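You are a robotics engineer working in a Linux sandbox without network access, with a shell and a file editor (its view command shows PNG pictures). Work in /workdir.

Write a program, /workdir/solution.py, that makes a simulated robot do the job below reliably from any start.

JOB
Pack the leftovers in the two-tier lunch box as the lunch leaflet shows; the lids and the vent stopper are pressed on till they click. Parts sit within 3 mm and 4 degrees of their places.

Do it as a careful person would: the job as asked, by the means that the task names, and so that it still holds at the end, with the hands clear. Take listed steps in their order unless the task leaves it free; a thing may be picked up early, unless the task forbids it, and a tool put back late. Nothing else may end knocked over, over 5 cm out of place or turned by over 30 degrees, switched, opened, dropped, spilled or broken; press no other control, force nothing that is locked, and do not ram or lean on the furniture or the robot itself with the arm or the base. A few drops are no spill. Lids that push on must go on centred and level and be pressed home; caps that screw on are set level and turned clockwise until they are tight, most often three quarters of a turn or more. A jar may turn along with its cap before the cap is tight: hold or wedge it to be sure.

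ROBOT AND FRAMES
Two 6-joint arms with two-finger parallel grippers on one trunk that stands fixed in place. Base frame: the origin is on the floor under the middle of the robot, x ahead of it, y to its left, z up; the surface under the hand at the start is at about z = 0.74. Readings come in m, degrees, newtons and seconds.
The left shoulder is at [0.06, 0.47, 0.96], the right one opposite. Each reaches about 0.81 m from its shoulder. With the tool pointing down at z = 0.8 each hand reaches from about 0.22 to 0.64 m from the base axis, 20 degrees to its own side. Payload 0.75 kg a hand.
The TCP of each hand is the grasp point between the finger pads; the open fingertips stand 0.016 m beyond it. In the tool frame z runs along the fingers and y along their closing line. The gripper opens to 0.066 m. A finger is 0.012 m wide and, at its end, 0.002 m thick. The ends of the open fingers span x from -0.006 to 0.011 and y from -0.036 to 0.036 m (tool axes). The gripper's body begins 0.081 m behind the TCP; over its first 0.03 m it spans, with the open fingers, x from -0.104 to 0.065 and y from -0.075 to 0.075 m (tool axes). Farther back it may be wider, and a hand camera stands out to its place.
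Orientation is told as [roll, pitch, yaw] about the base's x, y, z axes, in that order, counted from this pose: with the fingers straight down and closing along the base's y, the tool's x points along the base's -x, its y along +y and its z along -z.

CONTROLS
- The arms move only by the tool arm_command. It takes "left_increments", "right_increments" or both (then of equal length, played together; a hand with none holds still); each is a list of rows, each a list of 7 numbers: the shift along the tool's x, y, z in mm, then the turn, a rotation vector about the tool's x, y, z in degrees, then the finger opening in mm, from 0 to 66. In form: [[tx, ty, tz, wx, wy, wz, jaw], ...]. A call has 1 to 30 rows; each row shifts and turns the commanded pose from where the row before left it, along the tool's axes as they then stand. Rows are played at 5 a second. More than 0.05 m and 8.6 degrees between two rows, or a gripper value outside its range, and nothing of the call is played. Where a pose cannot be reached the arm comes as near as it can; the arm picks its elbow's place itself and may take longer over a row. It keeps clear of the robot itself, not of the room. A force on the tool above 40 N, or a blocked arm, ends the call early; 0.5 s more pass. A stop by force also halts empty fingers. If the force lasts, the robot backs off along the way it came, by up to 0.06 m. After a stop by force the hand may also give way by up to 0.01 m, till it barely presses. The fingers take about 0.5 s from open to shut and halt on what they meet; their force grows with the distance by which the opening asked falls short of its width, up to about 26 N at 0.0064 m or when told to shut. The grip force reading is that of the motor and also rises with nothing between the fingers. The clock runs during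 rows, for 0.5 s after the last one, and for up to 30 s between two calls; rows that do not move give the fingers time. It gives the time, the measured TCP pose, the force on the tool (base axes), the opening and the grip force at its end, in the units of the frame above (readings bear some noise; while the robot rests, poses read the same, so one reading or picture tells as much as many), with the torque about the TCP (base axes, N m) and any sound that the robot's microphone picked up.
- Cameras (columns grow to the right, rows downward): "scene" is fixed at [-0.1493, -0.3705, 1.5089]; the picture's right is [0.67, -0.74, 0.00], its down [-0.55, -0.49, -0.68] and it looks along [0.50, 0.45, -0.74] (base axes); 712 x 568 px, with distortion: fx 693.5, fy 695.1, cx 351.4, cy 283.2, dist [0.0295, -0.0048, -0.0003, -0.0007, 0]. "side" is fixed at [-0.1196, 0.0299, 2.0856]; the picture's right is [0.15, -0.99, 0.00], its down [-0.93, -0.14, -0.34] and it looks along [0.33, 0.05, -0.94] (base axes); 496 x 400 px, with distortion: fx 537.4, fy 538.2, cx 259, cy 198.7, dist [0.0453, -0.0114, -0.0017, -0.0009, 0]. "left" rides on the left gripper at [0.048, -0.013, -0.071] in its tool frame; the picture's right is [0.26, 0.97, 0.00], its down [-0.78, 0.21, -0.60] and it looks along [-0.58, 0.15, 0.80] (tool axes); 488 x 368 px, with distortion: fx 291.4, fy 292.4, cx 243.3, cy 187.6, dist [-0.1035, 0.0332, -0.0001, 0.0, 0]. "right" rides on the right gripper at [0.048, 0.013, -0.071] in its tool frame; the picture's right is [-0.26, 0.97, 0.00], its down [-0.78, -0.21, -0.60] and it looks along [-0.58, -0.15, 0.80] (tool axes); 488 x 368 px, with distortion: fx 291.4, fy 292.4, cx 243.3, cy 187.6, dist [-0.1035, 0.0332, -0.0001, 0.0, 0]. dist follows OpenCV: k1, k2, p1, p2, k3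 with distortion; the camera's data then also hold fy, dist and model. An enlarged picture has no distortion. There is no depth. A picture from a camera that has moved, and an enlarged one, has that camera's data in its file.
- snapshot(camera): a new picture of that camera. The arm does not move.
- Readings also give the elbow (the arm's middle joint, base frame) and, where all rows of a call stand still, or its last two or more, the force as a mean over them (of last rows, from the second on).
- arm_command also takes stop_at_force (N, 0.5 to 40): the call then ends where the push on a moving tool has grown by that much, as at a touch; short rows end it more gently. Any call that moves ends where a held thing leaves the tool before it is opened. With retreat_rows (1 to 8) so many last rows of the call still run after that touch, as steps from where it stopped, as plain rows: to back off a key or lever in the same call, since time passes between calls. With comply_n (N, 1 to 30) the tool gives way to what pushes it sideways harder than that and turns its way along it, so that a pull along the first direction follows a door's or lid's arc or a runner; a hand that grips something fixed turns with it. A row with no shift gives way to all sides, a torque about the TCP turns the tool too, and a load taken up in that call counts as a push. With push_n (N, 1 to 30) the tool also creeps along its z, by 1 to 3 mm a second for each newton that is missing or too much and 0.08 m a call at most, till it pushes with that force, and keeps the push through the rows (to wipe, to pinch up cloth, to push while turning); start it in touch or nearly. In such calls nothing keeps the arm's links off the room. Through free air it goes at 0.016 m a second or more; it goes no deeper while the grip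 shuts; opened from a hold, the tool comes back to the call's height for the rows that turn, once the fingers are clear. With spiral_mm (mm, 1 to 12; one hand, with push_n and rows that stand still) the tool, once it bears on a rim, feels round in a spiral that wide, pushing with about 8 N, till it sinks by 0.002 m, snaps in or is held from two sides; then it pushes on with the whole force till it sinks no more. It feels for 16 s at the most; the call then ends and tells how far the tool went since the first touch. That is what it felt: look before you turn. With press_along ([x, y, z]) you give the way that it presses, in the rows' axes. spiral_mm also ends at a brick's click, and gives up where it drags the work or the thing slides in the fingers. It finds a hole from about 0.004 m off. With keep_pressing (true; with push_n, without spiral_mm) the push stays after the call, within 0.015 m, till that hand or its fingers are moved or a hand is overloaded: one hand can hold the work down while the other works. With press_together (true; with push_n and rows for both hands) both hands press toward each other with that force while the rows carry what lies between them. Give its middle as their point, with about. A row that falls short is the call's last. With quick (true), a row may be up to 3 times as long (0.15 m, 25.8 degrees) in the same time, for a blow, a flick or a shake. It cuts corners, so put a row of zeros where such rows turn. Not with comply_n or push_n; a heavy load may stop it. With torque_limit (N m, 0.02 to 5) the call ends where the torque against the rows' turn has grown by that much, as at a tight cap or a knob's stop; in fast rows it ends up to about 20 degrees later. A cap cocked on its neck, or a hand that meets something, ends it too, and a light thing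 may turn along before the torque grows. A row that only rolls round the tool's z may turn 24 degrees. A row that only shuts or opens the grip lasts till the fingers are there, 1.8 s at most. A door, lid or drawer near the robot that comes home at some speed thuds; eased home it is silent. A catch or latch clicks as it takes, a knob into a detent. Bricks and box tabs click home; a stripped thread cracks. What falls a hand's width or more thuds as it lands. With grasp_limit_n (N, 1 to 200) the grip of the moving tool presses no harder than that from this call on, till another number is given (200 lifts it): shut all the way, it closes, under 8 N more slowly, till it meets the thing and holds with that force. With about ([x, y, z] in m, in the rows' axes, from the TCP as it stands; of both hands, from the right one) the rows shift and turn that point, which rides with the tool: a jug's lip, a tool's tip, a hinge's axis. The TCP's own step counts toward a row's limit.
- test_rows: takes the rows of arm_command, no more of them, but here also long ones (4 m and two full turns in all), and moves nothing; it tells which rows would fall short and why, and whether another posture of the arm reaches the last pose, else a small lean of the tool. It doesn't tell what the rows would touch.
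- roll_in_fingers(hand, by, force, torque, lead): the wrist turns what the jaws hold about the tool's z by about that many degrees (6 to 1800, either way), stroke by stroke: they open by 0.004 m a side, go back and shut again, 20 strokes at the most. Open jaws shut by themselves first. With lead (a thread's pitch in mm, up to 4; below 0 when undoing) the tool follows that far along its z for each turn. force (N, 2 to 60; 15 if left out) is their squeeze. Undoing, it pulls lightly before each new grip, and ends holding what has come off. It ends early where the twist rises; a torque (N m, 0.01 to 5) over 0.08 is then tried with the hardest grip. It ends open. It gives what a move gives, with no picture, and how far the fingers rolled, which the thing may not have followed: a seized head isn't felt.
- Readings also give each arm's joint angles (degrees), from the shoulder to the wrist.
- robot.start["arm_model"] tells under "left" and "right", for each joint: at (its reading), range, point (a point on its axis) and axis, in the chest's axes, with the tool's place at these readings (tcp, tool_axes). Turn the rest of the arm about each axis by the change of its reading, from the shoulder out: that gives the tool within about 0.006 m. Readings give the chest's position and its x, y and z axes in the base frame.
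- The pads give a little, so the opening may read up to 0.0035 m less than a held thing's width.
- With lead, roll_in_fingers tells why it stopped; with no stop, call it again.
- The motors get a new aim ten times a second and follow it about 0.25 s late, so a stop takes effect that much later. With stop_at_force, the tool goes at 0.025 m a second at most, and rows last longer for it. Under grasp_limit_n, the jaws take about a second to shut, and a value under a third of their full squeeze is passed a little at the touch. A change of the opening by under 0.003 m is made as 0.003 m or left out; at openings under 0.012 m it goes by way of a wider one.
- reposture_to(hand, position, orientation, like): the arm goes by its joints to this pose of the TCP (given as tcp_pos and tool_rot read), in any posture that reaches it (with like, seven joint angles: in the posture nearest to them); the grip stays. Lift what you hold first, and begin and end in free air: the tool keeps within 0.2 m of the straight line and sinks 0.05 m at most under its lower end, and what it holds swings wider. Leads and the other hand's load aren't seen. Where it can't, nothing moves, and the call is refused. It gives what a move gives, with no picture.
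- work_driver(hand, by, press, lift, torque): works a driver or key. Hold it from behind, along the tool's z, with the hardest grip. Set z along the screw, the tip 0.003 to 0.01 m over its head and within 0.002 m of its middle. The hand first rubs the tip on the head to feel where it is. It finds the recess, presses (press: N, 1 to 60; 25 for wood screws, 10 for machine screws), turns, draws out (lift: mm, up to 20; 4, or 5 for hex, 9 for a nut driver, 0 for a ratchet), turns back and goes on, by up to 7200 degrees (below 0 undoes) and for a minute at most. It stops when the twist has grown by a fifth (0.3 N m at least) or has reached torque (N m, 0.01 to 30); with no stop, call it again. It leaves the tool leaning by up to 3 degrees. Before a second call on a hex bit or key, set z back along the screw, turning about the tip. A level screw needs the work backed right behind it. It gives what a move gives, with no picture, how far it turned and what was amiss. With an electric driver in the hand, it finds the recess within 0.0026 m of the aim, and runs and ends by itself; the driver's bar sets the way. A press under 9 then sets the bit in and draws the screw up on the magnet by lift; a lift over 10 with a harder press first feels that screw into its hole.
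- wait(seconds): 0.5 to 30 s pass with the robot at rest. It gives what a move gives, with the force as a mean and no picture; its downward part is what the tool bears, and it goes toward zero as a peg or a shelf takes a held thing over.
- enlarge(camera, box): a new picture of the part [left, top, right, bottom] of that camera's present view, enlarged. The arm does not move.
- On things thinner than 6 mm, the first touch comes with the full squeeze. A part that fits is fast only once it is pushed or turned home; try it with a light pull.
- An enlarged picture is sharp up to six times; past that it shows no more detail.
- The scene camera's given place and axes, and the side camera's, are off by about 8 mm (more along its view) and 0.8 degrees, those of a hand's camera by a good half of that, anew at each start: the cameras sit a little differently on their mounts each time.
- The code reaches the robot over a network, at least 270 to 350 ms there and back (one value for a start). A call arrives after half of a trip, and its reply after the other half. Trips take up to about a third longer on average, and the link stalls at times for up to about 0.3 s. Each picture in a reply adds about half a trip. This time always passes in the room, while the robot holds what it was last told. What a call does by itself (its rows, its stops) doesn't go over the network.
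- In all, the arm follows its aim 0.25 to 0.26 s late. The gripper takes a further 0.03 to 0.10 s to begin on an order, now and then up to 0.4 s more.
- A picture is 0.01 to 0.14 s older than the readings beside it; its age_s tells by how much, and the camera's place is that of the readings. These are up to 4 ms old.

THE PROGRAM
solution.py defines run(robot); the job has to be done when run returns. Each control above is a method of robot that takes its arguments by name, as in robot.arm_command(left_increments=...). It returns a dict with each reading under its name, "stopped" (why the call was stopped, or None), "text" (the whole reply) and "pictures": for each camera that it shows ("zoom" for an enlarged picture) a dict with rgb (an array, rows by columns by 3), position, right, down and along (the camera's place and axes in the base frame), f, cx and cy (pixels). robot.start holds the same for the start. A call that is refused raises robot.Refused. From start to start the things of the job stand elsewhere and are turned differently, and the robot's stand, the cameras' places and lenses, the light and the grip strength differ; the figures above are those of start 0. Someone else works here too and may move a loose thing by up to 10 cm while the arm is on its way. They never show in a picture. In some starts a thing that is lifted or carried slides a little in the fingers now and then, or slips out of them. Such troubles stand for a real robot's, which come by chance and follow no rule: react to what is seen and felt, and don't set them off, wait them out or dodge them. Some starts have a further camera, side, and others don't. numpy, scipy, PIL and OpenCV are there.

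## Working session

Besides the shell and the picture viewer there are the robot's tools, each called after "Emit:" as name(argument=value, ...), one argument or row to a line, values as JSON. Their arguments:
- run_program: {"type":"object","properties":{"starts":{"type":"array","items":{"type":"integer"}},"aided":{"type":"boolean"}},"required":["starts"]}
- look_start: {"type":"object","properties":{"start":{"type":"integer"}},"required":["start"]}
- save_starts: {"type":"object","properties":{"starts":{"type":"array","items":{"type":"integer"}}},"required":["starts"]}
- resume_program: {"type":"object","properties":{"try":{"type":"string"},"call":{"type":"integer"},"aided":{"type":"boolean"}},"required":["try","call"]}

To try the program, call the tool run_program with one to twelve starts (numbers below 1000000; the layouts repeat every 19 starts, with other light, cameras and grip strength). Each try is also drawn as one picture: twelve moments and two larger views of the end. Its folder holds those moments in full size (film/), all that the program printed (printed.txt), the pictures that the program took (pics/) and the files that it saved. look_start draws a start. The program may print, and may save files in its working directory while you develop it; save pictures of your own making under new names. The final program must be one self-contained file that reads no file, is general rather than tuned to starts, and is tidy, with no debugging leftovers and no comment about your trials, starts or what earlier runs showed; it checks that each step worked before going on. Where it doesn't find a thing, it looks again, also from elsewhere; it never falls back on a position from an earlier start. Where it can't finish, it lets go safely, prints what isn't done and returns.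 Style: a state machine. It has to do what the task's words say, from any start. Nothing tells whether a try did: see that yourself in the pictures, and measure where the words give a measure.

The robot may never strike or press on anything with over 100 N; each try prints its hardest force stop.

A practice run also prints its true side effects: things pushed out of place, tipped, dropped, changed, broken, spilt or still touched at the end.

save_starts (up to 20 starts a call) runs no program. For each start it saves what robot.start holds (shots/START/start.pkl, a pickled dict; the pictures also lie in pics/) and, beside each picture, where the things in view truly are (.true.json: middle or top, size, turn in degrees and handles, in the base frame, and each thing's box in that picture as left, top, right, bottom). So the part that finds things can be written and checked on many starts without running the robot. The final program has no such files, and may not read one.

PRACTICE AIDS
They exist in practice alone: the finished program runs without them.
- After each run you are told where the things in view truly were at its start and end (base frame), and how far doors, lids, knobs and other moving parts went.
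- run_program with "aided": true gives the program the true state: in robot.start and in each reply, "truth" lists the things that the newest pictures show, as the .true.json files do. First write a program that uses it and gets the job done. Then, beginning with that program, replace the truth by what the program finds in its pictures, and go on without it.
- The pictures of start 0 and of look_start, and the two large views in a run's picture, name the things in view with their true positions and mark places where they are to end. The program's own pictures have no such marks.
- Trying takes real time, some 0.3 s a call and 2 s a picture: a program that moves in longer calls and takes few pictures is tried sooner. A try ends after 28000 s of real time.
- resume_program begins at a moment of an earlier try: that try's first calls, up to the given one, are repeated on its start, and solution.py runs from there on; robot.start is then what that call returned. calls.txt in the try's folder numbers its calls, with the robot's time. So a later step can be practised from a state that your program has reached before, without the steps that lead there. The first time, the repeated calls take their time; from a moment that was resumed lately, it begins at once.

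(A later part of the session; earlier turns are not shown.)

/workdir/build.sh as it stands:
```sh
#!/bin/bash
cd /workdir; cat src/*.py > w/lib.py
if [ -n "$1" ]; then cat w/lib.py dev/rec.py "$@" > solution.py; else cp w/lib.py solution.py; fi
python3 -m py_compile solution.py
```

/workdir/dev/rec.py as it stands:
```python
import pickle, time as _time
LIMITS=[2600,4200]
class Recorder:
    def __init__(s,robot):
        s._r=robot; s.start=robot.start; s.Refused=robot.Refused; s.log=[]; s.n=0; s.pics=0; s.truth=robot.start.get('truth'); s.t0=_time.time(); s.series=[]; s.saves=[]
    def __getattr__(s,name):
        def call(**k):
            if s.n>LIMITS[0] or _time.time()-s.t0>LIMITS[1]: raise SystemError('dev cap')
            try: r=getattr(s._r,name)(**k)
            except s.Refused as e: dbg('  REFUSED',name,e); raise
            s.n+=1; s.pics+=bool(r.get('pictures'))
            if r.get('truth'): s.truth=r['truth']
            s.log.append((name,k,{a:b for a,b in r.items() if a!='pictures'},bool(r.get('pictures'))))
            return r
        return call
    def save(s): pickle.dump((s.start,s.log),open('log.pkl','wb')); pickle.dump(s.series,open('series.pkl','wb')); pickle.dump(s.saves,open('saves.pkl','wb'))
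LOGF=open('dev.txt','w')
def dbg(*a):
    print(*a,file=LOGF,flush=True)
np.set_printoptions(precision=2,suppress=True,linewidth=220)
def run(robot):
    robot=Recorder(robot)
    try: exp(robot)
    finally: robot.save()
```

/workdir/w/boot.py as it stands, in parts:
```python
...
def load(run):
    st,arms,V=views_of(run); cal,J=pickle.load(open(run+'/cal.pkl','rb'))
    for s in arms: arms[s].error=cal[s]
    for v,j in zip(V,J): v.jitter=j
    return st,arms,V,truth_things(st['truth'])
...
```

Emit:
run_program(
  starts=[19,20,21,22,23,24,25,26,27,28],
  aided=true,
)

```text
start 19: the program ran to its end; ended at 2337 s after 1305 calls; force stops 0; side effects: none; picture: runs/025_start19/film.png
truly, at the start (base frame, m): lower lunch box tier middle [0.365, 0.129, 0.767], turned -92.0 degrees; upper lunch box tier middle [0.426, 0.37, 0.771], turned -90.0 degrees; divider middle [0.27, 0.513, 0.762], turned -90.0 degrees; leftover chicken piece middle [0.233, -0.055, 0.755], turned -95.0 degrees; leftover spinach clump middle [0.306, -0.038, 0.752], turned -90.0 degrees; rice ball middle [0.306, -0.172, 0.76], turned -90.0 degrees; sauce pot middle [0.384, -0.038, 0.757], turned -90.0 degrees; fluted cup middle [0.463, -0.04, 0.755], turned -90.0 degrees; small plum middle [0.446, -0.179, 0.759], turned 1.0 degrees; divider middle [0.426, 0.513, 0.762], turned -90.0 degrees; leftover chicken piece middle [0.233, -0.16, 0.755], turned -85.0 degrees; leftover spinach clump middle [0.306, -0.106, 0.752], turned -10.0 degrees; rice ball middle [0.294, -0.26, 0.76], turned 44.0 degrees; sauce pot middle [0.384, -0.106, 0.757], turned -90.0 degrees; fluted cup middle [0.565, -0.13, 0.751], turned -6.0 degrees; small plum middle [0.463, -0.246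, 0.759], turned -90.0 degrees
truly, at the end (base frame, m): lower lunch box tier middle [0.361, 0.132, 0.767], turned -91.0 degrees; upper lunch box tier middle [0.361, 0.133, 0.815], turned -91.0 degrees; divider middle [0.361, 0.132, 0.816], turned -91.0 degrees; leftover chicken piece middle [0.394, 0.182, 0.755], turned -91.0 degrees; leftover spinach clump middle [0.396, 0.181, 0.774], turned -78.0 degrees; rice ball middle [0.391, 0.08, 0.76], turned -42.0 degrees; sauce pot middle [0.394, 0.182, 0.811], turned -45.0 degrees; fluted cup middle [0.391, 0.079, 0.809], turned -167.0 degrees; small plum middle [0.391, 0.08, 0.817], turned 14.0 degrees; divider middle [0.361, 0.132, 0.762], turned -91.0 degrees; leftover chicken piece middle [0.332, 0.184, 0.755], turned -90.0 degrees; leftover spinach clump middle [0.332, 0.183, 0.774], turned -68.0 degrees; rice ball middle [0.329, 0.082, 0.76], turned 103.0 degrees; sauce pot middle [0.331, 0.183, 0.811], turned -10.0 degrees; fluted cup middle [0.329, 0.082, 0.809], turned -53.0 degrees; small plum middle [0.329, 0.082, 0.817], turned -70.0 degrees
The lunch box is packed.

start 20: the program ran to its end; ended at 642 s after 292 calls; force stops 0; side effects: none; picture: runs/025_start20/film.png
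truly, at the start (base frame, m): lower lunch box tier middle [0.351, 0.081, 0.767], turned -90.0 degrees; upper lunch box tier middle [0.426, 0.32, 0.771], turned -90.0 degrees; divider middle [0.27, 0.463, 0.762], turned -90.0 degrees; leftover chicken piece middle [0.223, -0.101, 0.755], turned -95.0 degrees; leftover spinach clump middle [0.296, -0.084, 0.752], turned -90.0 degrees; rice ball middle [0.295, -0.218, 0.76], turned -90.0 degrees; sauce pot middle [0.374, -0.084, 0.757], turned -90.0 degrees; fluted cup middle [0.453, -0.087, 0.755], turned -90.0 degrees; small plum middle [0.452, -0.239, 0.759], turned -33.0 degrees; divider middle [0.426, 0.463, 0.762], turned -90.0 degrees; leftover chicken piece middle [0.222, -0.206, 0.755], turned -85.0 degrees; leftover spinach clump middle [0.295, -0.152, 0.752], turned -10.0 degrees; rice ball middle [0.295, -0.288, 0.76], turned -10.0 degrees; sauce pot middle [0.361, -0.145, 0.757], turned -118.0 degrees; fluted cup middle [0.6, -0.223, 0.751], turned 20.0 degrees; small plum middle [0.431, -0.299, 0.759], turned 57.0 degrees
truly, at the end (base frame, m): lower lunch box tier middle [0.351, 0.08, 0.767], turned -89.0 degrees; upper lunch box tier middle [0.426, 0.32, 0.771], turned -90.0 degrees; divider middle [0.27, 0.463, 0.762], turned -90.0 degrees; leftover chicken piece middle [0.392, 0.136, 0.755], turned -87.0 degrees; leftover spinach clump middle [0.296, -0.084, 0.752], turned -90.0 degrees; rice ball middle [0.295, -0.218, 0.76], turned -90.0 degrees; sauce pot middle [0.374, -0.084, 0.757], turned -90.0 degrees; fluted cup middle [0.453, -0.087, 0.755], turned -90.0 degrees; small plum middle [0.452, -0.239, 0.759], turned -33.0 degrees; divider middle [0.35, 0.081, 0.762], turned -89.0 degrees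; leftover chicken piece middle [0.222, -0.206, 0.755], turned -85.0 degrees; leftover spinach clump middle [0.295, -0.152, 0.752], turned -10.0 degrees; rice ball middle [0.295, -0.288, 0.76], turned -10.0 degrees; sauce pot middle [0.361, -0.145, 0.757], turned -118.0 degrees; fluted cup middle [0.6, -0.223, 0.751], turned 20.0 degrees; small plum middle [0.431, -0.299, 0.759], turned 57.0 degrees
Not done: chicken piece, chicken piece, spinach clump, spinach clump, rice ball, rice ball, upper tier, divider, sauce pot, sauce pot, pot lid, closed pot, pot lid, closed pot, fluted cup, fluted cup, plum, plum, lid, vent stopper

start 21: the program ran to its end; ended at 2794 s after 1498 calls; force stops 0; side effects: none; picture: runs/025_start21/film.png
truly, at the start (base frame, m): lower lunch box tier middle [0.365, 0.08, 0.767], turned -83.0 degrees; upper lunch box tier middle [0.426, 0.32, 0.771], turned -90.0 degrees; divider middle [0.27, 0.463, 0.762], turned -90.0 degrees; leftover chicken piece middle [0.233, -0.105, 0.755], turned -95.0 degrees; leftover spinach clump middle [0.306, -0.088, 0.752], turned -90.0 degrees; rice ball middle [0.306, -0.222, 0.76], turned -90.0 degrees; sauce pot middle [0.384, -0.088, 0.757], turned -90.0 degrees; fluted cup middle [0.463, -0.09, 0.755], turned -90.0 degrees; small plum middle [0.463, -0.234, 0.759], turned -90.0 degrees; divider middle [0.537, 0.509, 0.75], turned -169.0 degrees; leftover chicken piece middle [0.233, -0.21, 0.755], turned -85.0 degrees; leftover spinach clump middle [0.306, -0.156, 0.752], turned -10.0 degrees; rice ball middle [0.306, -0.292, 0.76], turned -10.0 degrees; sauce pot middle [0.384, -0.156, 0.757], turned -90.0 degrees; fluted cup middle [0.555, -0.254, 0.751], turned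 74.0 degrees; small plum middle [0.463, -0.296, 0.759], turned -90.0 degrees
truly, at the end (base frame, m): lower lunch box tier middle [0.368, 0.079, 0.767], turned -84.0 degrees; upper lunch box tier middle [0.369, 0.079, 0.815], turned -83.0 degrees; divider middle [0.368, 0.08, 0.762], turned -84.0 degrees; leftover chicken piece middle [0.393, 0.134, 0.755], turned -84.0 degrees; leftover spinach clump middle [0.393, 0.134, 0.774], turned -44.0 degrees; rice ball middle [0.405, 0.033, 0.76], turned -105.0 degrees; sauce pot middle [0.393, 0.133, 0.811], turned -37.0 degrees; fluted cup middle [0.406, 0.034, 0.809], turned 132.0 degrees; small plum middle [0.406, 0.034, 0.817], turned 75.0 degrees; divider middle [0.368, 0.079, 0.816], turned -83.0 degrees; leftover chicken piece middle [0.332, 0.126, 0.755], turned -85.0 degrees; leftover spinach clump middle [0.332, 0.127, 0.774], turned -6.0 degrees; rice ball middle [0.344, 0.026, 0.76], turned -60.0 degrees; sauce pot middle [0.332, 0.126, 0.811], turned -24.0 degrees; lunch box lid middle [0.369, 0.079, 0.854], turned -83.0 degrees; vent stopper middle [0.369, 0.079, 0.875], turned -162.0 degrees
The lunch box is packed.

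start 22: the program ran to its end; ended at 771 s after 353 calls; force stops 1, the hardest at 41 N; side effects: none; picture: runs/025_start22/film.png
truly, at the start (base frame, m): lower lunch box tier middle [0.403, 0.14, 0.767], turned -91.0 degrees; upper lunch box tier middle [0.476, 0.37, 0.771], turned -90.0 degrees; divider middle [0.32, 0.513, 0.762], turned -90.0 degrees; leftover chicken piece middle [0.283, -0.055, 0.755], turned -95.0 degrees; leftover spinach clump middle [0.356, -0.038, 0.752], turned -90.0 degrees; rice ball middle [0.356, -0.172, 0.76], turned -90.0 degrees; sauce pot middle [0.425, -0.022, 0.757], turned 29.0 degrees; fluted cup middle [0.6, -0.112, 0.751], turned 106.0 degrees; small plum middle [0.513, -0.184, 0.759], turned -90.0 degrees; divider middle [0.462, 0.529, 0.762], turned -99.0 degrees; leftover chicken piece middle [0.283, -0.16, 0.755], turned -85.0 degrees; leftover spinach clump middle [0.376, -0.089, 0.752], turned -164.0 degrees; rice ball middle [0.356, -0.242, 0.76], turned -10.0 degrees; sauce pot middle [0.434, -0.106, 0.757], turned -90.0 degrees; fluted cup middle [0.689, -0.168, 0.751], turned 35.0 degrees; small plum middle [0.522, -0.268, 0.759], turned 86.0 degrees
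truly, at the end (base frame, m): lower lunch box tier middle [0.384, 0.228, 0.767], turned -92.0 degrees; upper lunch box tier middle [0.477, 0.436, 0.771], turned -94.0 degrees; divider middle [0.332, 0.514, 0.773], turned -93.0 degrees; leftover chicken piece middle [0.428, 0.279, 0.755], turned -89.0 degrees; leftover spinach clump middle [0.356, -0.038, 0.752], turned -90.0 degrees; rice ball middle [0.356, -0.172, 0.76], turned -90.0 degrees; sauce pot middle [0.425, -0.022, 0.757], turned 29.0 degrees; fluted cup middle [0.6, -0.112, 0.751], turned 106.0 degrees; small plum middle [0.513, -0.184, 0.759], turned -90.0 degrees; divider middle [0.384, 0.229, 0.762], turned 88.0 degrees; leftover chicken piece middle [0.283, -0.16, 0.755], turned -85.0 degrees; leftover spinach clump middle [0.376, -0.089, 0.752], turned -164.0 degrees; rice ball middle [0.356, -0.242, 0.76], turned -10.0 degrees; sauce pot middle [0.434, -0.106, 0.757], turned -90.0 degrees; fluted cup middle [0.689, -0.168, 0.751], turned 35.0 degrees; small plum middle [0.522, -0.268, 0.759], turned 86.0 degrees
Not done: chicken piece, chicken piece, spinach clump, spinach clump, rice ball, rice ball, upper tier, divider, sauce pot, sauce pot, pot lid, closed pot, pot lid, closed pot, fluted cup, fluted cup, plum, plum, lid, vent stopper

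start 23: the simulator could not run this start; take another

start 24: the program ran to its end; ended at 2462 s after 1452 calls; force stops 0; side effects: none; picture: runs/025_start24/film.png
truly, at the start (base frame, m): lower lunch box tier middle [0.397, 0.121, 0.767], turned -88.0 degrees; upper lunch box tier middle [0.426, 0.37, 0.771], turned -90.0 degrees; divider middle [0.27, 0.513, 0.762], turned -90.0 degrees; leftover chicken piece middle [0.233, -0.055, 0.755], turned -95.0 degrees; leftover spinach clump middle [0.306, -0.038, 0.752], turned -90.0 degrees; rice ball middle [0.306, -0.172, 0.76], turned -90.0 degrees; sauce pot middle [0.384, -0.038, 0.757], turned -90.0 degrees; fluted cup middle [0.551, -0.162, 0.751], turned 101.0 degrees; small plum middle [0.463, -0.184, 0.759], turned -90.0 degrees; divider middle [0.426, 0.513, 0.762], turned -90.0 degrees; leftover chicken piece middle [0.233, -0.16, 0.755], turned -85.0 degrees; leftover spinach clump middle [0.324, -0.091, 0.752], turned -70.0 degrees; rice ball middle [0.289, -0.249, 0.76], turned 131.0 degrees; sauce pot middle [0.451, -0.026, 0.757], turned 40.0 degrees; fluted cup middle [0.463, -0.114, 0.755], turned -90.0 degrees; small plum middle [0.463, -0.246, 0.759], turned -90.0 degrees
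truly, at the end (base frame, m): lower lunch box tier middle [0.393, 0.122, 0.767], turned -88.0 degrees; upper lunch box tier middle [0.392, 0.122, 0.815], turned -88.0 degrees; divider middle [0.391, 0.122, 0.816], turned -88.0 degrees; leftover chicken piece middle [0.422, 0.172, 0.755], turned -86.0 degrees; leftover spinach clump middle [0.423, 0.172, 0.774], turned -65.0 degrees; rice ball middle [0.425, 0.071, 0.76], turned -43.0 degrees; sauce pot middle [0.359, 0.172, 0.811], turned -26.0 degrees; fluted cup middle [0.364, 0.07, 0.809], turned 13.0 degrees; small plum middle [0.423, 0.071, 0.817], turned 29.0 degrees; divider middle [0.392, 0.122, 0.762], turned -88.0 degrees; leftover chicken piece middle [0.361, 0.172, 0.755], turned -87.0 degrees; leftover spinach clump middle [0.361, 0.171, 0.774], turned 159.0 degrees; rice ball middle [0.363, 0.07, 0.76], turned 167.0 degrees; sauce pot middle [0.42, 0.174, 0.811], turned 122.0 degrees; fluted cup middle [0.424, 0.072, 0.809], turned 45.0 degrees; small plum middle [0.363, 0.07, 0.817], turned -50.0 degrees
The lunch box is packed.

start 25: the program ran to its end; ended at 2604 s after 1417 calls; force stops 0; side effects: none; picture: runs/025_start25/film.png
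truly, at the start (base frame, m): lower lunch box tier middle [0.382, 0.13, 0.767], turned -92.0 degrees; upper lunch box tier middle [0.426, 0.37, 0.771], turned -90.0 degrees; divider middle [0.27, 0.513, 0.762], turned -90.0 degrees; leftover chicken piece middle [0.233, -0.055, 0.755], turned -95.0 degrees; leftover spinach clump middle [0.306, -0.038, 0.752], turned -90.0 degrees; rice ball middle [0.326, -0.18, 0.76], turned -2.0 degrees; sauce pot middle [0.365, -0.028, 0.757], turned -124.0 degrees; fluted cup middle [0.463, -0.04, 0.755], turned -90.0 degrees; small plum middle [0.463, -0.184, 0.759], turned -90.0 degrees; divider middle [0.426, 0.513, 0.762], turned -90.0 degrees; leftover chicken piece middle [0.233, -0.16, 0.755], turned -85.0 degrees; leftover spinach clump middle [0.306, -0.106, 0.752], turned -10.0 degrees; rice ball middle [0.306, -0.242, 0.76], turned -10.0 degrees; sauce pot middle [0.372, -0.094, 0.757], turned -167.0 degrees; fluted cup middle [0.547, -0.111, 0.751], turned 168.0 degrees; small plum middle [0.463, -0.246, 0.759], turned -90.0 degrees
truly, at the end (base frame, m): lower lunch box tier middle [0.433, 0.145, 0.767], turned -92.0 degrees; upper lunch box tier middle [0.433, 0.145, 0.815], turned -92.0 degrees; divider middle [0.433, 0.146, 0.816], turned -92.0 degrees; leftover chicken piece middle [0.467, 0.193, 0.755], turned -93.0 degrees; leftover spinach clump middle [0.467, 0.193, 0.774], turned -84.0 degrees; rice ball middle [0.462, 0.093, 0.76], turned 145.0 degrees; sauce pot middle [0.465, 0.194, 0.811], turned -140.0 degrees; fluted cup middle [0.461, 0.091, 0.809], turned 59.0 degrees; small plum middle [0.462, 0.092, 0.817], turned -122.0 degrees; divider middle [0.433, 0.145, 0.762], turned -92.0 degrees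; leftover chicken piece middle [0.404, 0.195, 0.755], turned -93.0 degrees; leftover spinach clump middle [0.403, 0.196, 0.774], turned 169.0 degrees; rice ball middle [0.399, 0.094, 0.76], turned 126.0 degrees; sauce pot middle [0.403, 0.196, 0.811], turned 156.0 degrees; fluted cup middle [0.4, 0.094, 0.809], turned -163.0 degrees; small plum middle [0.4, 0.095, 0.817], turned -50.0 degrees
The lunch box is packed.

start 26: the program ran to its end; ended at 2283 s after 1223 calls; force stops 0; side effects: none; picture: runs/025_start26/film.png
truly, at the start (base frame, m): lower lunch box tier middle [0.43, 0.224, 0.767], turned -94.0 degrees; upper lunch box tier middle [0.476, 0.47, 0.771], turned -90.0 degrees; divider middle [0.32, 0.613, 0.762], turned -90.0 degrees; leftover chicken piece middle [0.283, 0.045, 0.755], turned -95.0 degrees; leftover spinach clump middle [0.356, 0.062, 0.752], turned -90.0 degrees; rice ball middle [0.356, -0.072, 0.76], turned -90.0 degrees; sauce pot middle [0.434, 0.062, 0.757], turned -90.0 degrees; fluted cup middle [0.513, 0.06, 0.755], turned -90.0 degrees; small plum middle [0.513, -0.084, 0.759], turned -90.0 degrees; divider middle [0.466, 0.624, 0.762], turned -106.0 degrees; leftover chicken piece middle [0.283, -0.06, 0.755], turned -85.0 degrees; leftover spinach clump middle [0.384, 0.015, 0.752], turned -8.0 degrees; rice ball middle [0.334, -0.146, 0.76], turned -157.0 degrees; sauce pot middle [0.434, -0.006, 0.757], turned -90.0 degrees; fluted cup middle [0.513, -0.014, 0.755], turned -90.0 degrees; small plum middle [0.513, -0.146, 0.759], turned -90.0 degrees
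truly, at the end (base frame, m): lower lunch box tier middle [0.429, 0.224, 0.767], turned -93.0 degrees; upper lunch box tier middle [0.429, 0.225, 0.815], turned 87.0 degrees; divider middle [0.428, 0.225, 0.816], turned -93.0 degrees; leftover chicken piece middle [0.464, 0.274, 0.755], turned -93.0 degrees; leftover spinach clump middle [0.465, 0.273, 0.774], turned 51.0 degrees; rice ball middle [0.458, 0.171, 0.76], turned -82.0 degrees; sauce pot middle [0.463, 0.274, 0.811], turned -111.0 degrees; fluted cup middle [0.456, 0.173, 0.809], turned -136.0 degrees; small plum middle [0.457, 0.172, 0.816], turned 6.0 degrees; divider middle [0.43, 0.224, 0.762], turned -93.0 degrees; leftover chicken piece middle [0.402, 0.278, 0.755], turned -92.0 degrees; leftover spinach clump middle [0.402, 0.276, 0.774], turned -79.0 degrees; rice ball middle [0.396, 0.175, 0.76], turned -77.0 degrees; sauce pot middle [0.4, 0.277, 0.811], turned -57.0 degrees; fluted cup middle [0.394, 0.176, 0.809], turned 144.0 degrees; small plum middle [0.395, 0.177, 0.817], turned -105.0 degrees
The lunch box is packed.

start 27: the program ran to its end; ended at 2856 s after 1552 calls; force stops 0; side effects: none; picture: runs/025_start27/film.png
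truly, at the start (base frame, m): lower lunch box tier middle [0.375, 0.119, 0.767], turned -93.0 degrees; upper lunch box tier middle [0.476, 0.37, 0.771], turned -90.0 degrees; divider middle [0.32, 0.513, 0.762], turned -90.0 degrees; leftover chicken piece middle [0.269, -0.063, 0.755], turned -94.0 degrees; leftover spinach clump middle [0.366, -0.045, 0.752], turned -87.0 degrees; rice ball middle [0.344, -0.179, 0.76], turned -89.0 degrees; sauce pot middle [0.42, -0.044, 0.757], turned -89.0 degrees; fluted cup middle [0.634, -0.207, 0.751], turned 85.0 degrees; small plum middle [0.501, -0.189, 0.759], turned -89.0 degrees; divider middle [0.476, 0.513, 0.762], turned -90.0 degrees; leftover chicken piece middle [0.271, -0.168, 0.755], turned -84.0 degrees; leftover spinach clump middle [0.343, -0.113, 0.752], turned -9.0 degrees; rice ball middle [0.345, -0.249, 0.76], turned -9.0 degrees; sauce pot middle [0.421, -0.112, 0.757], turned -89.0 degrees; fluted cup middle [0.493, -0.05, 0.755], turned -65.0 degrees; small plum middle [0.502, -0.251, 0.759], turned -89.0 degrees
truly, at the end (base frame, m): lower lunch box tier middle [0.372, 0.122, 0.767], turned -93.0 degrees; upper lunch box tier middle [0.372, 0.122, 0.815], turned -93.0 degrees; divider middle [0.372, 0.122, 0.762], turned -93.0 degrees; leftover chicken piece middle [0.406, 0.171, 0.755], turned -93.0 degrees; leftover spinach clump middle [0.405, 0.169, 0.774], turned -100.0 degrees; rice ball middle [0.399, 0.069, 0.76], turned 62.0 degrees; sauce pot middle [0.405, 0.173, 0.811], turned 148.0 degrees; fluted cup middle [0.34, 0.073, 0.809], turned -64.0 degrees; small plum middle [0.4, 0.07, 0.817], turned -34.0 degrees; divider middle [0.372, 0.123, 0.816], turned -93.0 degrees;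 leftover chicken piece middle [0.342, 0.174, 0.755], turned -94.0 degrees; leftover spinach clump middle [0.343, 0.173, 0.774], turned -130.0 degrees; rice ball middle [0.338, 0.071, 0.76], turned 139.0 degrees; sauce pot middle [0.343, 0.176, 0.811], turned -110.0 degrees; fluted cup middle [0.4, 0.071, 0.809], turned 97.0 degrees; small plum middle [0.338, 0.073, 0.817], turned -28.0 degrees
The lunch box is packed.

start 28: the program ran to its end; ended at 1009 s after 1525 calls; force stops 0; side effects: none; picture: runs/025_start28/film.png
truly, at the start (base frame, m): lower lunch box tier middle [0.385, 0.106, 0.767], turned -178.0 degrees; upper lunch box tier middle [0.426, 0.32, 0.771], turned -90.0 degrees; divider middle [0.27, 0.463, 0.762], turned -90.0 degrees; leftover chicken piece middle [0.227, -0.098, 0.755], turned -99.0 degrees; leftover spinach clump middle [0.301, -0.086, 0.752], turned -94.0 degrees; rice ball middle [0.291, -0.22, 0.76], turned -94.0 degrees; sauce pot middle [0.372, -0.073, 0.757], turned 157.0 degrees; fluted cup middle [0.451, -0.186, 0.755], turned -112.0 degrees; small plum middle [0.446, -0.244, 0.759], turned -94.0 degrees; divider middle [0.426, 0.463, 0.762], turned -90.0 degrees; leftover chicken piece middle [0.219, -0.202, 0.755], turned -89.0 degrees; leftover spinach clump middle [0.319, -0.149, 0.752], turned -162.0 degrees; rice ball middle [0.285, -0.29, 0.76], turned -14.0 degrees; sauce pot middle [0.373, -0.16, 0.757], turned -94.0 degrees; fluted cup middle [0.562, -0.223, 0.751], turned 48.0 degrees; small plum middle [0.441, -0.306, 0.759], turned -94.0 degrees
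truly, at the end (base frame, m): lower lunch box tier middle [0.385, 0.106, 0.767], turned -178.0 degrees; upper lunch box tier middle [0.426, 0.32, 0.771], turned -90.0 degrees; divider middle [0.27, 0.463, 0.762], turned -90.0 degrees; leftover chicken piece middle [0.335, 0.075, 0.755], turned 4.0 degrees; leftover spinach clump middle [0.3, -0.086, 0.752], turned -94.0 degrees; rice ball middle [0.29, -0.22, 0.76], turned -94.0 degrees; sauce pot middle [0.372, -0.073, 0.757], turned 157.0 degrees; fluted cup middle [0.45, -0.186, 0.755], turned -112.0 degrees; small plum middle [0.446, -0.244, 0.759], turned -94.0 degrees; divider middle [0.385, 0.106, 0.762], turned -178.0 degrees; leftover chicken piece middle [0.206, -0.203, 0.755], turned -94.0 degrees; leftover spinach clump middle [0.319, -0.149, 0.752], turned -162.0 degrees; rice ball middle [0.285, -0.29, 0.76], turned -14.0 degrees; sauce pot middle [0.373, -0.16, 0.757], turned -94.0 degrees; fluted cup middle [0.562, -0.223, 0.751], turned 48.0 degrees; small plum middle [0.441, -0.306, 0.759], turned -94.0 degrees
Not done: chicken piece, spinach clump, spinach clump, rice ball, rice ball, upper tier, divider, sauce pot, sauce pot, pot lid, closed pot, pot lid, closed pot, fluted cup, fluted cup, plum, plum, lid, vent stopper
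```

```bash
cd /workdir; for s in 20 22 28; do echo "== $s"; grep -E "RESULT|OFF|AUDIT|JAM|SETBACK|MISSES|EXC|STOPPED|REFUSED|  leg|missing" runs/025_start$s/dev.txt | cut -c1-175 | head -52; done
```

```text
== 20
  missing []
  leg left last cost 0.0 pick [-0.   -0.   -0.61] place [329.38  81.01 779.87] [-0.    0.   -0.26] open 17 cpu 0.1
  RESULT divider [ 0.3 -0.6  3.9] yaw 0.2 TRUE [-1.  0.  4.] yaw 0 tilt 0 corr 0 setb 0
  leg left relay cost 12.8 pick [-17.   -10.   -96.15] place [477.05 121.53 765.33] [-17.   -10.     0.58] open 54 cpu 4.3
  leg left last cost 2.0 pick [ 14.   -10.     0.58] place [379.41 132.57 769.27] [ 14.   -10.   -89.42] open 54 cpu 0.1
  MISSES chicken piece 0.12 1.00 [478.09 119.25 750.84] [[0.475, 0.12, 0.751], [0.222, -0.206, 0.755]]
  SETBACK 1 approach chicken piece -> search call 158
  leg left last cost 2.0 pick [ 14.   -10.     1.66] place [379.96 132.47 769.26] [ 14.   -10.   -89.49] open 54 cpu 0.1
  MISSES chicken piece 0.09 1.00 [477.83 119.49 750.94] [[0.475, 0.12, 0.751], [0.222, -0.206, 0.755]]
  SETBACK 2 approach chicken piece -> search call 172
  leg left last cost 2.5 pick [ 14.  -10.    1.9] place [379.69 132.76 769.25] [ 14.   -10.   -89.45] open 54 cpu 0.1
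  MISSES chicken piece 0.13 1.00 [478.17 119.63 750.91] [[0.475, 0.12, 0.751], [0.222, -0.206, 0.755]]
  SETBACK 3 approach chicken piece -> search call 187
  leg left last cost 2.8 pick [ 14.   -10.     2.62] place [379.82 132.89 769.24] [ 14.   -10.   -89.53] open 54 cpu 0.1
  MISSES chicken piece 0.14 1.00 [478.24 119.3  750.9 ] [[0.475, 0.12, 0.751], [0.222, -0.206, 0.755]]
  SETBACK 4 approach chicken piece -> search call 201
  leg left last cost 4.0 pick [ -17.     10.   -178.46] place [379.52 140.67 768.71] [-17.    10.    90.53] open 54 cpu 0.1
  OFF chicken piece [-52.4  31.8   4. ] yaw 0.9 TRUE [-52.4  32.9   4. ] yaw 1 tilt 0
  leg left last cost 4.3 pick [ 24.   -10.   -88.57] place [375.52 132.8  772.09] [ 24.   -10.   -89.47] open 54 cpu 0.1
  STOPPED stopped in row 4 (left hand): the held thing left the tool; the commanded pose is now the measured one
  EXC Interrupted  ['grasp', 'move', 'follow', 'play']
  SETBACK 5 grasp chicken piece -> recover call 253
  SETBACK 6 dropped chicken piece -> search call 258
  SETBACK 7 plan chicken piece -> search call 264
  SETBACK 8 plan chicken piece -> search call 271
  SETBACK 9 plan chicken piece -> search call 277
  SETBACK 10 plan chicken piece -> search call 283
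  SETBACK 11 plan chicken piece -> finish call 289
== 22
  missing []
  leg left last cost 0.0 pick [0.   0.   0.04] place [381.03 142.75 779.73] [ 0.  0. -1.] open 17 cpu 0.1
  JAM 63 entry 57 (3.6 -0.9 41.4|-0.4 -0.7 0.1) F [1.8 0.9 2.8]
  JAM 77 entry 57 (3.0 -1.9 44.1|-0.8 -0.8 -0.3) F [-1.7  0.6  8. ]
  JAM 88 entry 57 (4.4 -3.2 46.6|-1.1 -1.2 -0.2) F [ 0.9  0.  10.9]
  JAM 98 entry 55 (1.6 -0.9 49.7|-0.5 -0.5 -0.1) F [0.9 0.  1.9]
  JAM 111 entry 57 (4.7 -2.7 47.5|-1.1 -1.2 -0.3) F [ 0.2  0.9 11.4]
  JAM 119 entry 57 (1.5 -0.8 50.7|-0.3 -0.5 0.1) F [ 1.1 -1.   1.7]
  SETBACK 1 set_down divider -> put_back call 120
  STOPPED stopped in row 7 (left hand): the force on the tool passed its limit at 41 N (the readings are from after the stop); the commanded pose is now the measured one
  EXC Interrupted  ['carry', 'close_in', 'move', 'follow', 'play']
  SETBACK 2 carry divider -> recover call 123
  JAM 137 entry 5 (6.1 1.2 10.3|0.3 -1.9 -0.1) F [-2.3 -0.8 20.6]
  leg left last cost 0.5 pick [0.   0.   0.04] place [378.99 142.89 779.72] [ 0.   0.  -1.3] open 17 cpu 0.0
  MISSES lower tier 0.00 0.82 [402.99 142.35 767.72] [[0.384, 0.228, 0.767]]
  SETBACK 3 preview divider -> find_box call 142
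  leg left last cost 0.6 pick [0.   0.   0.04] place [361.71 231.45 779.72] [ 0.    0.   -2.25] open 17 cpu 0.0
  MISSES divider 0.23 1.00 [322.17 515.7  761.43] [[0.332, 0.514, 0.773], [0.466, 0.597, 0.762]]
  SETBACK 4 approach divider -> search call 154
  leg left last cost 1.3 pick [  0.    10.   168.28] place [358.26 231.35 778.81] [ 0.   10.   -1.38] open 17 cpu 0.0
  RESULT divider [-0.1  0.1  4. ] yaw 0.2 TRUE [0. 0. 4.] yaw 0 tilt 0 corr 0 setb 4
  leg left last cost 7.3 pick [ 14.   -20.   -95.28] place [409.09 282.88 769.73] [ 14.  -20.  -91.7] open 54 cpu 0.1
  OFF chicken piece [-51.5  29.5   4. ] yaw 1.0 TRUE [-52.1  30.2   4. ] yaw 2 tilt 0
  SETBACK 1 plan chicken piece -> search call 233
  OFF chicken piece [-50.1  26.8  14. ] yaw 0.8 TRUE [-52.1  30.2   4. ] yaw 2 tilt 0
  leg left last cost 9.6 pick [-14.    10.    88.89] place [411.95 289.74 767.6 ] [-14.    10.    88.12] open 46 cpu 0.2
  STOPPED stopped in row 4 (left hand): the held thing left the tool; the commanded pose is now the measured one
  EXC Interrupted  ['grasp', 'move', 'follow', 'play']
  SETBACK 2 grasp chicken piece -> recover call 255
  SETBACK 3 dropped chicken piece -> search call 260
  OFF chicken piece [-48.5  30.6  13.9] yaw 3.2 TRUE [-52.2  32.2   4. ] yaw 3 tilt 0
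  leg left last cost 9.2 pick [-17.   -10.    91.17] place [411.85 284.39 770.  ] [-17.   -10.    87.97] open 54 cpu 0.2
  STOPPED stopped in row 3 (left hand): the held thing left the tool; the commanded pose is now the measured one
  EXC Interrupted  ['grasp', 'move', 'follow', 'play']
  SETBACK 4 grasp chicken piece -> recover call 286
  SETBACK 5 dropped chicken piece -> search call 291
  OFF chicken piece [-48.6  31.1  14. ] yaw 0.2 TRUE [-53.2  34.2   4. ] yaw 0 tilt 0
  leg left last cost 7.1 pick [ 17.     0.   -92.24] place [413.25 278.45 768.71] [ 17.    -0.   -92.49] open 54 cpu 0.3
  SETBACK 6 dropped chicken piece -> search call 316
  SETBACK 7 plan chicken piece -> search call 323
  SETBACK 8 plan chicken piece -> search call 329
  SETBACK 9 plan chicken piece -> search call 336
  SETBACK 10 plan chicken piece -> search call 343
  SETBACK 11 plan chicken piece -> finish call 350
== 28
  missing []
  leg left last cost 0.0 pick [ 0.   -0.    0.45] place [384.43 133.06 779.58] [  0.     0.   -87.47] open 17 cpu 0.1
  RESULT divider [-0.2  0.3  4. ] yaw 0.5 TRUE [0. 0. 4.] yaw 0 tilt 0 corr 0 setb 0
  leg right relay cost 9.8 pick [-17.     0.   -99.06] place [ 249.67 -114.17  768.05] [-17.     0.     2.66] open 54 cpu 4.2
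  leg left last cost 3.5 pick [-17.    10.     2.66] place [340.08  79.62 768.47] [-17.    10.     2.66] open 54 cpu 0.2
  RESULT chicken piece [-50.7 -29.6   4. ] yaw 2.4 TRUE [-51.1 -29.2   4. ] yaw 2 tilt 0 corr 0 setb 0
  leg right relay cost 12.7 pick [24.   10.   89.68] place [ 256.91 -139.02  769.82] [24.   10.    2.76] open 54 cpu 5.7
  STOPPED stopped in row 4 (right hand): the held thing left the tool; the commanded pose is now the measured one
  EXC Interrupted  ['grasp', 'move', 'follow', 'play']
  SETBACK 1 grasp chicken piece -> recover call 325
  SETBACK 2 dropped chicken piece -> search call 330
  leg right relay cost 13.6 pick [24.  10.  89.4] place [ 256.89 -139.04  769.82] [24.   10.    2.62] open 54 cpu 6.4
  STOPPED stopped in row 4 (right hand): the held thing left the tool; the commanded pose is now the measured one
  EXC Interrupted  ['grasp', 'move', 'follow', 'play']
  SETBACK 3 grasp chicken piece -> recover call 478
  SETBACK 4 dropped chicken piece -> search call 483
  SETBACK 5 plan chicken piece -> approach call 685
  leg right relay cost 13.4 pick [24.    0.   87.92] place [ 254.1  -138.85  770.01] [24.    0.    2.42] open 54 cpu 13.5
  STOPPED stopped in row 4 (right hand): the held thing left the tool; the commanded pose is now the measured one
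  EXC Interrupted  ['grasp', 'move', 'follow', 'play']
  SETBACK 6 grasp chicken piece -> recover call 698
  SETBACK 7 dropped chicken piece -> search call 703
  SETBACK 8 plan chicken piece -> search call 905
  SETBACK 9 plan chicken piece -> search call 1109
  SETBACK 10 plan chicken piece -> search call 1317
  SETBACK 11 plan chicken piece -> finish call 1523
```

```bash
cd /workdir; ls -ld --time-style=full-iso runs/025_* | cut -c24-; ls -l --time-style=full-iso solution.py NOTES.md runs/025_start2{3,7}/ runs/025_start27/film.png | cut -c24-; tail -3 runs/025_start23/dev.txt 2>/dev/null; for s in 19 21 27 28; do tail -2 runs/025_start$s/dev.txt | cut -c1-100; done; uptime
```

```text
t 4096 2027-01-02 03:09:19.704895334 +0000 runs/025_start19
t 4096 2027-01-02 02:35:35.012798541 +0000 runs/025_start20
t 4096 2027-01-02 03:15:31.468913107 +0000 runs/025_start21
t 4096 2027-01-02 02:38:46.688807705 +0000 runs/025_start22
t 4096 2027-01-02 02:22:04.832759810 +0000 runs/025_start23
t 4096 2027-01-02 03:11:01.856900218 +0000 runs/025_start24
t 4096 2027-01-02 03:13:06.516906177 +0000 runs/025_start25
t 4096 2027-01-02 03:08:11.716892084 +0000 runs/025_start26
t 4096 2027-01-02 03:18:04.416920419 +0000 runs/025_start27
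t 4096 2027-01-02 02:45:04.352825759 +0000 runs/025_start28
t    8571 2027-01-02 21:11:18.613855802 +0000 NOTES.md
t 1330999 1970-01-01 00:00:00.000000000 +0000 runs/025_start27/film.png
t  108970 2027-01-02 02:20:40.360755771 +0000 solution.py



t   8364 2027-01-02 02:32:22.640789345 +0000 dev.txt
t   4096 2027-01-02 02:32:22.272789327 +0000 ov
t   4096 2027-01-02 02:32:21.980845503 +0000 pics
t    121 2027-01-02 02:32:43.644790349 +0000 printed.txt
t 108970 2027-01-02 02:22:03.955602565 +0000 solution.py



t   37244 1970-01-01 00:00:00.000000000 +0000 calls.txt
t   73135 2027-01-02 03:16:52.100916962 +0000 dev.txt
t    4096 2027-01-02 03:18:03.796920389 +0000 film
t 1330999 1970-01-01 00:00:00.000000000 +0000 film.png
t 9286292 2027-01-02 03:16:52.192916966 +0000 log.pkl
t   12288 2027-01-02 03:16:44.616916604 +0000 ov
t   20480 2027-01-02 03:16:44.404746338 +0000 pics
t      25 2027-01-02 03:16:52.100916962 +0000 printed.txt
t  393515 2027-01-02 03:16:52.252916969 +0000 saves.pkl
t 1425956 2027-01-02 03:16:52.228916968 +0000 series.pkl
t  108970 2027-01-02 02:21:36.083449723 +0000 solution.py
  look 252 cal (-0.0 -0.2 0.2|0.1 -0.0 -0.0) box (-0.2 -0.6 -0.0|-0.0 -0.0 0.0) low:26/35 +8
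  look 254 cal (-0.2 -0.2 0.4|0.1 -0.0 0.0) box (-0.1 -0.6 -0.0|0.0 -0.0 0.1) low:15/15 +4
> plan chicken piece call 254 t=618
> finish  call 1302 t=2823
> report  call 1305 t=2829
> finish  call 1495 t=3175
> report  call 1498 t=3182
> finish  call 1549 t=3307
> report  call 1552 t=3315
> finish chicken piece call 1523 t=1367
> report chicken piece call 1525 t=1370
 21:11:33 up 1 day, 15:54,  0 users,  load average: 0.07, 0.02, 0.00
```

```bash
cd /workdir && cat runs/025_start23/printed.txt; printf 'def run(robot):\n    pass\n' > solution.py
```

```text
solution.py:1352: RuntimeWarning: invalid value encountered in scalar subtract
  caution, bound - picks[first][1].min())
```

Emit:
resume_program(
  try="025_start20",
  call=1,
  aided=true,
)

```text
start 20: the program ran to its end; ended at 2 s after 0 calls; force stops 0; side effects: none; picture: runs/026_start20/film.png
truly, at the start (base frame, m): lower lunch box tier middle [0.351, 0.081, 0.767], turned -90.0 degrees; upper lunch box tier middle [0.426, 0.32, 0.771], turned -90.0 degrees; divider middle [0.27, 0.463, 0.762], turned -90.0 degrees; leftover chicken piece middle [0.223, -0.101, 0.755], turned -95.0 degrees; leftover spinach clump middle [0.296, -0.084, 0.752], turned -90.0 degrees; rice ball middle [0.295, -0.218, 0.76], turned -90.0 degrees; sauce pot middle [0.374, -0.084, 0.757], turned -90.0 degrees; fluted cup middle [0.453, -0.087, 0.755], turned -90.0 degrees; small plum middle [0.452, -0.239, 0.759], turned -33.0 degrees; divider middle [0.426, 0.463, 0.762], turned -90.0 degrees; leftover chicken piece middle [0.222, -0.206, 0.755], turned -85.0 degrees; leftover spinach clump middle [0.295, -0.152, 0.752], turned -10.0 degrees; rice ball middle [0.295, -0.288, 0.76],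 turned -10.0 degrees; sauce pot middle [0.361, -0.145, 0.757], turned -118.0 degrees; fluted cup middle [0.6, -0.223, 0.751], turned 20.0 degrees; small plum middle [0.431, -0.299, 0.759], turned 57.0 degrees
truly, at the end (base frame, m): lower lunch box tier middle [0.351, 0.081, 0.767], turned -90.0 degrees; upper lunch box tier middle [0.426, 0.32, 0.771], turned -90.0 degrees; divider middle [0.27, 0.463, 0.762], turned -90.0 degrees; leftover chicken piece middle [0.223, -0.101, 0.755], turned -95.0 degrees; leftover spinach clump middle [0.296, -0.084, 0.752], turned -90.0 degrees; rice ball middle [0.295, -0.218, 0.76], turned -90.0 degrees; sauce pot middle [0.374, -0.084, 0.757], turned -90.0 degrees; fluted cup middle [0.453, -0.087, 0.755], turned -90.0 degrees; small plum middle [0.452, -0.239, 0.759], turned -33.0 degrees; divider middle [0.426, 0.463, 0.762], turned -90.0 degrees; leftover chicken piece middle [0.222, -0.206, 0.755], turned -85.0 degrees; leftover spinach clump middle [0.295, -0.152, 0.752], turned -10.0 degrees; rice ball middle [0.295, -0.288, 0.76], turned -10.0 degrees; sauce pot middle [0.361, -0.145, 0.757], turned -118.0 degrees; fluted cup middle [0.6, -0.223, 0.751], turned 20.0 degrees; small plum middle [0.431, -0.299, 0.759], turned 57.0 degrees
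```

```bash
cd /workdir && ./build.sh && wc -l solution.py
```

```text
2025 solution.py
```

```bash
cd /workdir
sed -n '/> preview divider/,/SETBACK 3/p' runs/025_start22/dev.txt | grep -v "settle" | cut -c1-150 | head -70; python3 - <<'E'
import pickle
st,log=pickle.load(open('runs/025_start22/log.pkl','rb'))
last={}
for i,(n,k,r,p) in enumerate(log[:200]):
    c={}
    for t in r.get('truth') or []:
        if t['name'] in('lower lunch box tier','upper lunch box tier'):
            v=(tuple(t['centre']),t['yaw'])
            if last.get(t['name'])!=v: print(i+1,n,t['name'],v); last[t['name']]=v
E
```

```text
> preview divider call 37 t=241
  look 39 cal (0.1 0.2 -0.0|0.0 -0.0 0.0) box (-0.2 0.3 -0.0|0.0 -0.0 0.0) low:108/108 +2
  look 41 cal (0.2 0.4 -0.2|-0.0 0.0 0.0) box (-0.1 0.1 -0.0|-0.0 -0.0 -0.1) low:94/108 +0
> approach divider call 41 t=250
  look 43 cal (-0.6 0.2 0.4|0.0 0.1 0.1) box (0.0 0.0 0.0|0.0 0.0 0.0) div:56/57 +3
  look 45 cal (-0.9 0.2 -0.4|-0.0 0.1 0.1) box (0.0 0.0 0.0|0.0 0.0 0.0) div:81/83 +1
> grasp divider call 45 t=258
  gap 1.8 (-0.2 0.0 0.3|0.0 0.0 0.0)
> carry divider call 50 t=267
  load q0.48 seen0.32 (-0.3 0.2 -1.0|-0.6 1.3 0.0) gap 1.8
  look 52 cal (0.3 0.3 -0.2|-0.0 0.0 0.0) box (-0.1 -0.0 -0.0|0.0 -0.0 0.1) low:97/97 +3
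  load q0.59 seen0.37 (-0.6 0.8 -1.0|-1.6 2.4 0.1) gap 1.8
  look 54 cal (0.2 0.6 -0.2|-0.0 0.1 0.1) box (0.1 -0.1 -0.0|-0.0 -0.0 -0.1) low:74/86 +0
> set_down divider call 54 t=279
  JAM 63 entry 57 (3.6 -0.9 41.4|-0.4 -0.7 0.1) F [1.8 0.9 2.8]
> carry divider call 64 t=303
  load q0.42 seen0.37 (-0.6 1.1 -2.7|-2.1 2.9 0.4) gap 1.8
  look 66 cal (0.1 0.2 -0.2|-0.0 0.1 0.0) box (-0.5 -0.3 -0.0|0.0 0.0 0.0) low:96/96 +3
  load q0.42 seen0.38 (-1.2 1.4 -3.7|-2.5 3.5 0.2) gap 1.8
  look 68 cal (0.2 0.5 -0.3|-0.0 0.0 0.0) box (-0.6 -0.5 -0.0|-0.0 0.0 0.2) low:70/77 +0
> set_down divider call 68 t=312
  JAM 77 entry 57 (3.0 -1.9 44.1|-0.8 -0.8 -0.3) F [-1.7  0.6  8. ]
> carry divider call 78 t=333
  load q0.42 seen0.38 (-1.4 1.7 -4.7|-2.8 4.1 0.2) gap 1.8
  look 80 cal (0.3 0.4 -0.2|-0.0 0.0 0.0) box (-0.5 -0.3 -0.0|0.0 0.0 -0.0) low:95/95 +3
  load q0.49 seen0.39 (-2.1 1.9 -5.6|-3.1 5.0 0.1) gap 1.8
  look 82 cal (0.3 0.5 -0.3|-0.0 0.0 0.0) box (-0.5 -0.5 -0.0|-0.0 0.0 0.1) low:64/71 +0
> set_down divider call 82 t=342
  JAM 88 entry 57 (4.4 -3.2 46.6|-1.1 -1.2 -0.2) F [ 0.9  0.  10.9]
> carry divider call 89 t=359
  load q0.53 seen0.41 (-2.1 2.0 -6.3|-2.9 5.6 -0.1) gap 1.8
  look 91 cal (0.3 0.5 -0.3|0.0 0.0 0.0) box (-0.4 -0.4 0.0|0.0 0.0 -0.0) low:96/96 +3
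  load q0.60 seen0.40 (-2.3 2.3 -6.4|-3.4 6.2 -0.4) gap 1.8
  look 93 cal (0.3 0.7 -0.3|0.0 0.0 0.1) box (-0.5 -0.6 -0.0|-0.0 0.0 -0.0) low:69/72 +0
> set_down divider call 93 t=369
  JAM 98 entry 55 (1.6 -0.9 49.7|-0.5 -0.5 -0.1) F [0.9 0.  1.9]
> carry divider call 99 t=383
  load q0.61 seen0.42 (-2.4 2.6 -6.3|-3.6 6.9 -0.7) gap 1.8
  look 101 cal (0.4 0.5 -0.2|0.0 0.0 0.0) box (-1.3 -0.3 -0.0|0.0 0.0 -0.1) low:96/96 +3
  load q0.65 seen0.44 (-2.6 2.8 -5.5|-3.2 7.5 -0.9) gap 1.8
  look 103 cal (0.3 0.7 -0.1|0.0 0.0 0.0) box (-1.3 -0.4 -0.0|-0.0 -0.0 -0.1) low:66/67 +0
> set_down divider call 103 t=392
  JAM 111 entry 57 (4.7 -2.7 47.5|-1.1 -1.2 -0.3) F [ 0.2  0.9 11.4]
> carry divider call 112 t=414
  load q0.62 seen0.44 (-2.5 3.0 -5.8|-3.4 8.1 -1.1) gap 1.8
  look 114 cal (0.3 0.4 -0.3|0.0 0.0 -0.0) box (-1.9 -0.1 -0.0|0.0 0.0 -0.2) low:96/96 +3
  load q0.49 seen0.52 (-2.5 3.2 -5.3|-3.3 8.6 -1.2) gap 1.8
  look 116 cal (0.2 0.6 -0.2|0.0 0.0 0.0) box (-1.9 -0.1 -0.0|0.0 -0.0 -0.2) low:64/66 +0
> set_down divider call 116 t=423
  JAM 119 entry 57 (1.5 -0.8 50.7|-0.3 -0.5 0.1) F [ 1.1 -1.   1.7]
  SETBACK 1 set_down divider -> put_back call 120
> put_back divider call 120 t=433
> carry divider call 120 t=433
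  load q0.50 seen0.51 (-2.4 3.4 -4.9|-3.4 9.2 -1.3) gap 1.8
  look 122 cal (2.3 -0.2 1.4|-0.3 -0.5 0.9) box (0.0 0.0 0.0|0.0 0.0 0.0)  +1
  STOPPED stopped in row 7 (left hand): the force on the tool passed its limit at 41 N (the readings are from after the stop); the commanded pose is n
  EXC Interrupted  ['carry', 'close_in', 'move', 'follow', 'play']
  SETBACK 2 carry divider -> recover call 123
> recover divider call 123 t=443
> put_back divider call 125 t=448
> carry divider call 125 t=448
  load q0.24 seen0.52 (-0.1 3.4 -4.6|-3.1 9.4 -1.5) gap 1.8
  look 127 cal (-5.0 -2.0 -3.3|-0.7 1.1 0.5) box (0.0 0.0 0.0|0.0 0.0 0.0) lid:20/47 +0
  load q0.95 seen0.39 (2.0 3.2 2.8|-2.3 8.2 -2.0) gap 1.8
  look 129 cal (-6.8 -2.2 -2.8|-0.8 1.3 0.8) box (0.0 0.0 0.0|0.0 0.0 0.0) upp:0/12 +0
> set_down divider call 129 t=457
  JAM 137 entry 5 (6.1 1.2 10.3|0.3 -1.9 -0.1) F [-2.3 -0.8 20.6]
> release divider call 137 t=480
> plan divider call 140 t=486
  leg left last cost 0.5 pick [0.   0.   0.04] place [378.99 142.89 779.72] [ 0.   0.  -1.3] open 17 cpu 0.0
1 reposture_to lower lunch box tier ((0.403, 0.14, 0.767), -91.0)
1 reposture_to upper lunch box tier ((0.476, 0.37, 0.771), -90.0)
62 arm_command lower lunch box tier ((0.404, 0.14, 0.767), -91.0)
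64 arm_command lower lunch box tier ((0.403, 0.14, 0.767), -91.0)
88 arm_command lower lunch box tier ((0.403, 0.139, 0.767), -91.0)
89 arm_command lower lunch box tier ((0.403, 0.14, 0.767), -91.0)
99 arm_command lower lunch box tier ((0.402, 0.14, 0.767), -91.0)
112 arm_command lower lunch box tier ((0.401, 0.14, 0.767), -91.0)
120 arm_command lower lunch box tier ((0.4, 0.14, 0.767), -91.0)
121 arm_command lower lunch box tier ((0.383, 0.228, 0.767), -92.0)
121 arm_command upper lunch box tier ((0.469, 0.438, 0.771), -92.0)
123 arm_command lower lunch box tier ((0.384, 0.228, 0.767), -92.0)
123 arm_command upper lunch box tier ((0.475, 0.437, 0.771), -93.0)
129 enlarge upper lunch box tier ((0.475, 0.436, 0.771), -94.0)
130 arm_command upper lunch box tier ((0.476, 0.436, 0.771), -94.0)
133 arm_command upper lunch box tier ((0.477, 0.436, 0.771), -94.0)
185 arm_command lower lunch box tier ((0.383, 0.228, 0.767), -92.0)
186 arm_command lower lunch box tier ((0.381, 0.229, 0.767), -92.0)
187 arm_command lower lunch box tier ((0.382, 0.229, 0.767), -92.0)
188 arm_command lower lunch box tier ((0.381, 0.229, 0.767), -92.0)
189 arm_command lower lunch box tier ((0.382, 0.229, 0.767), -92.0)
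```

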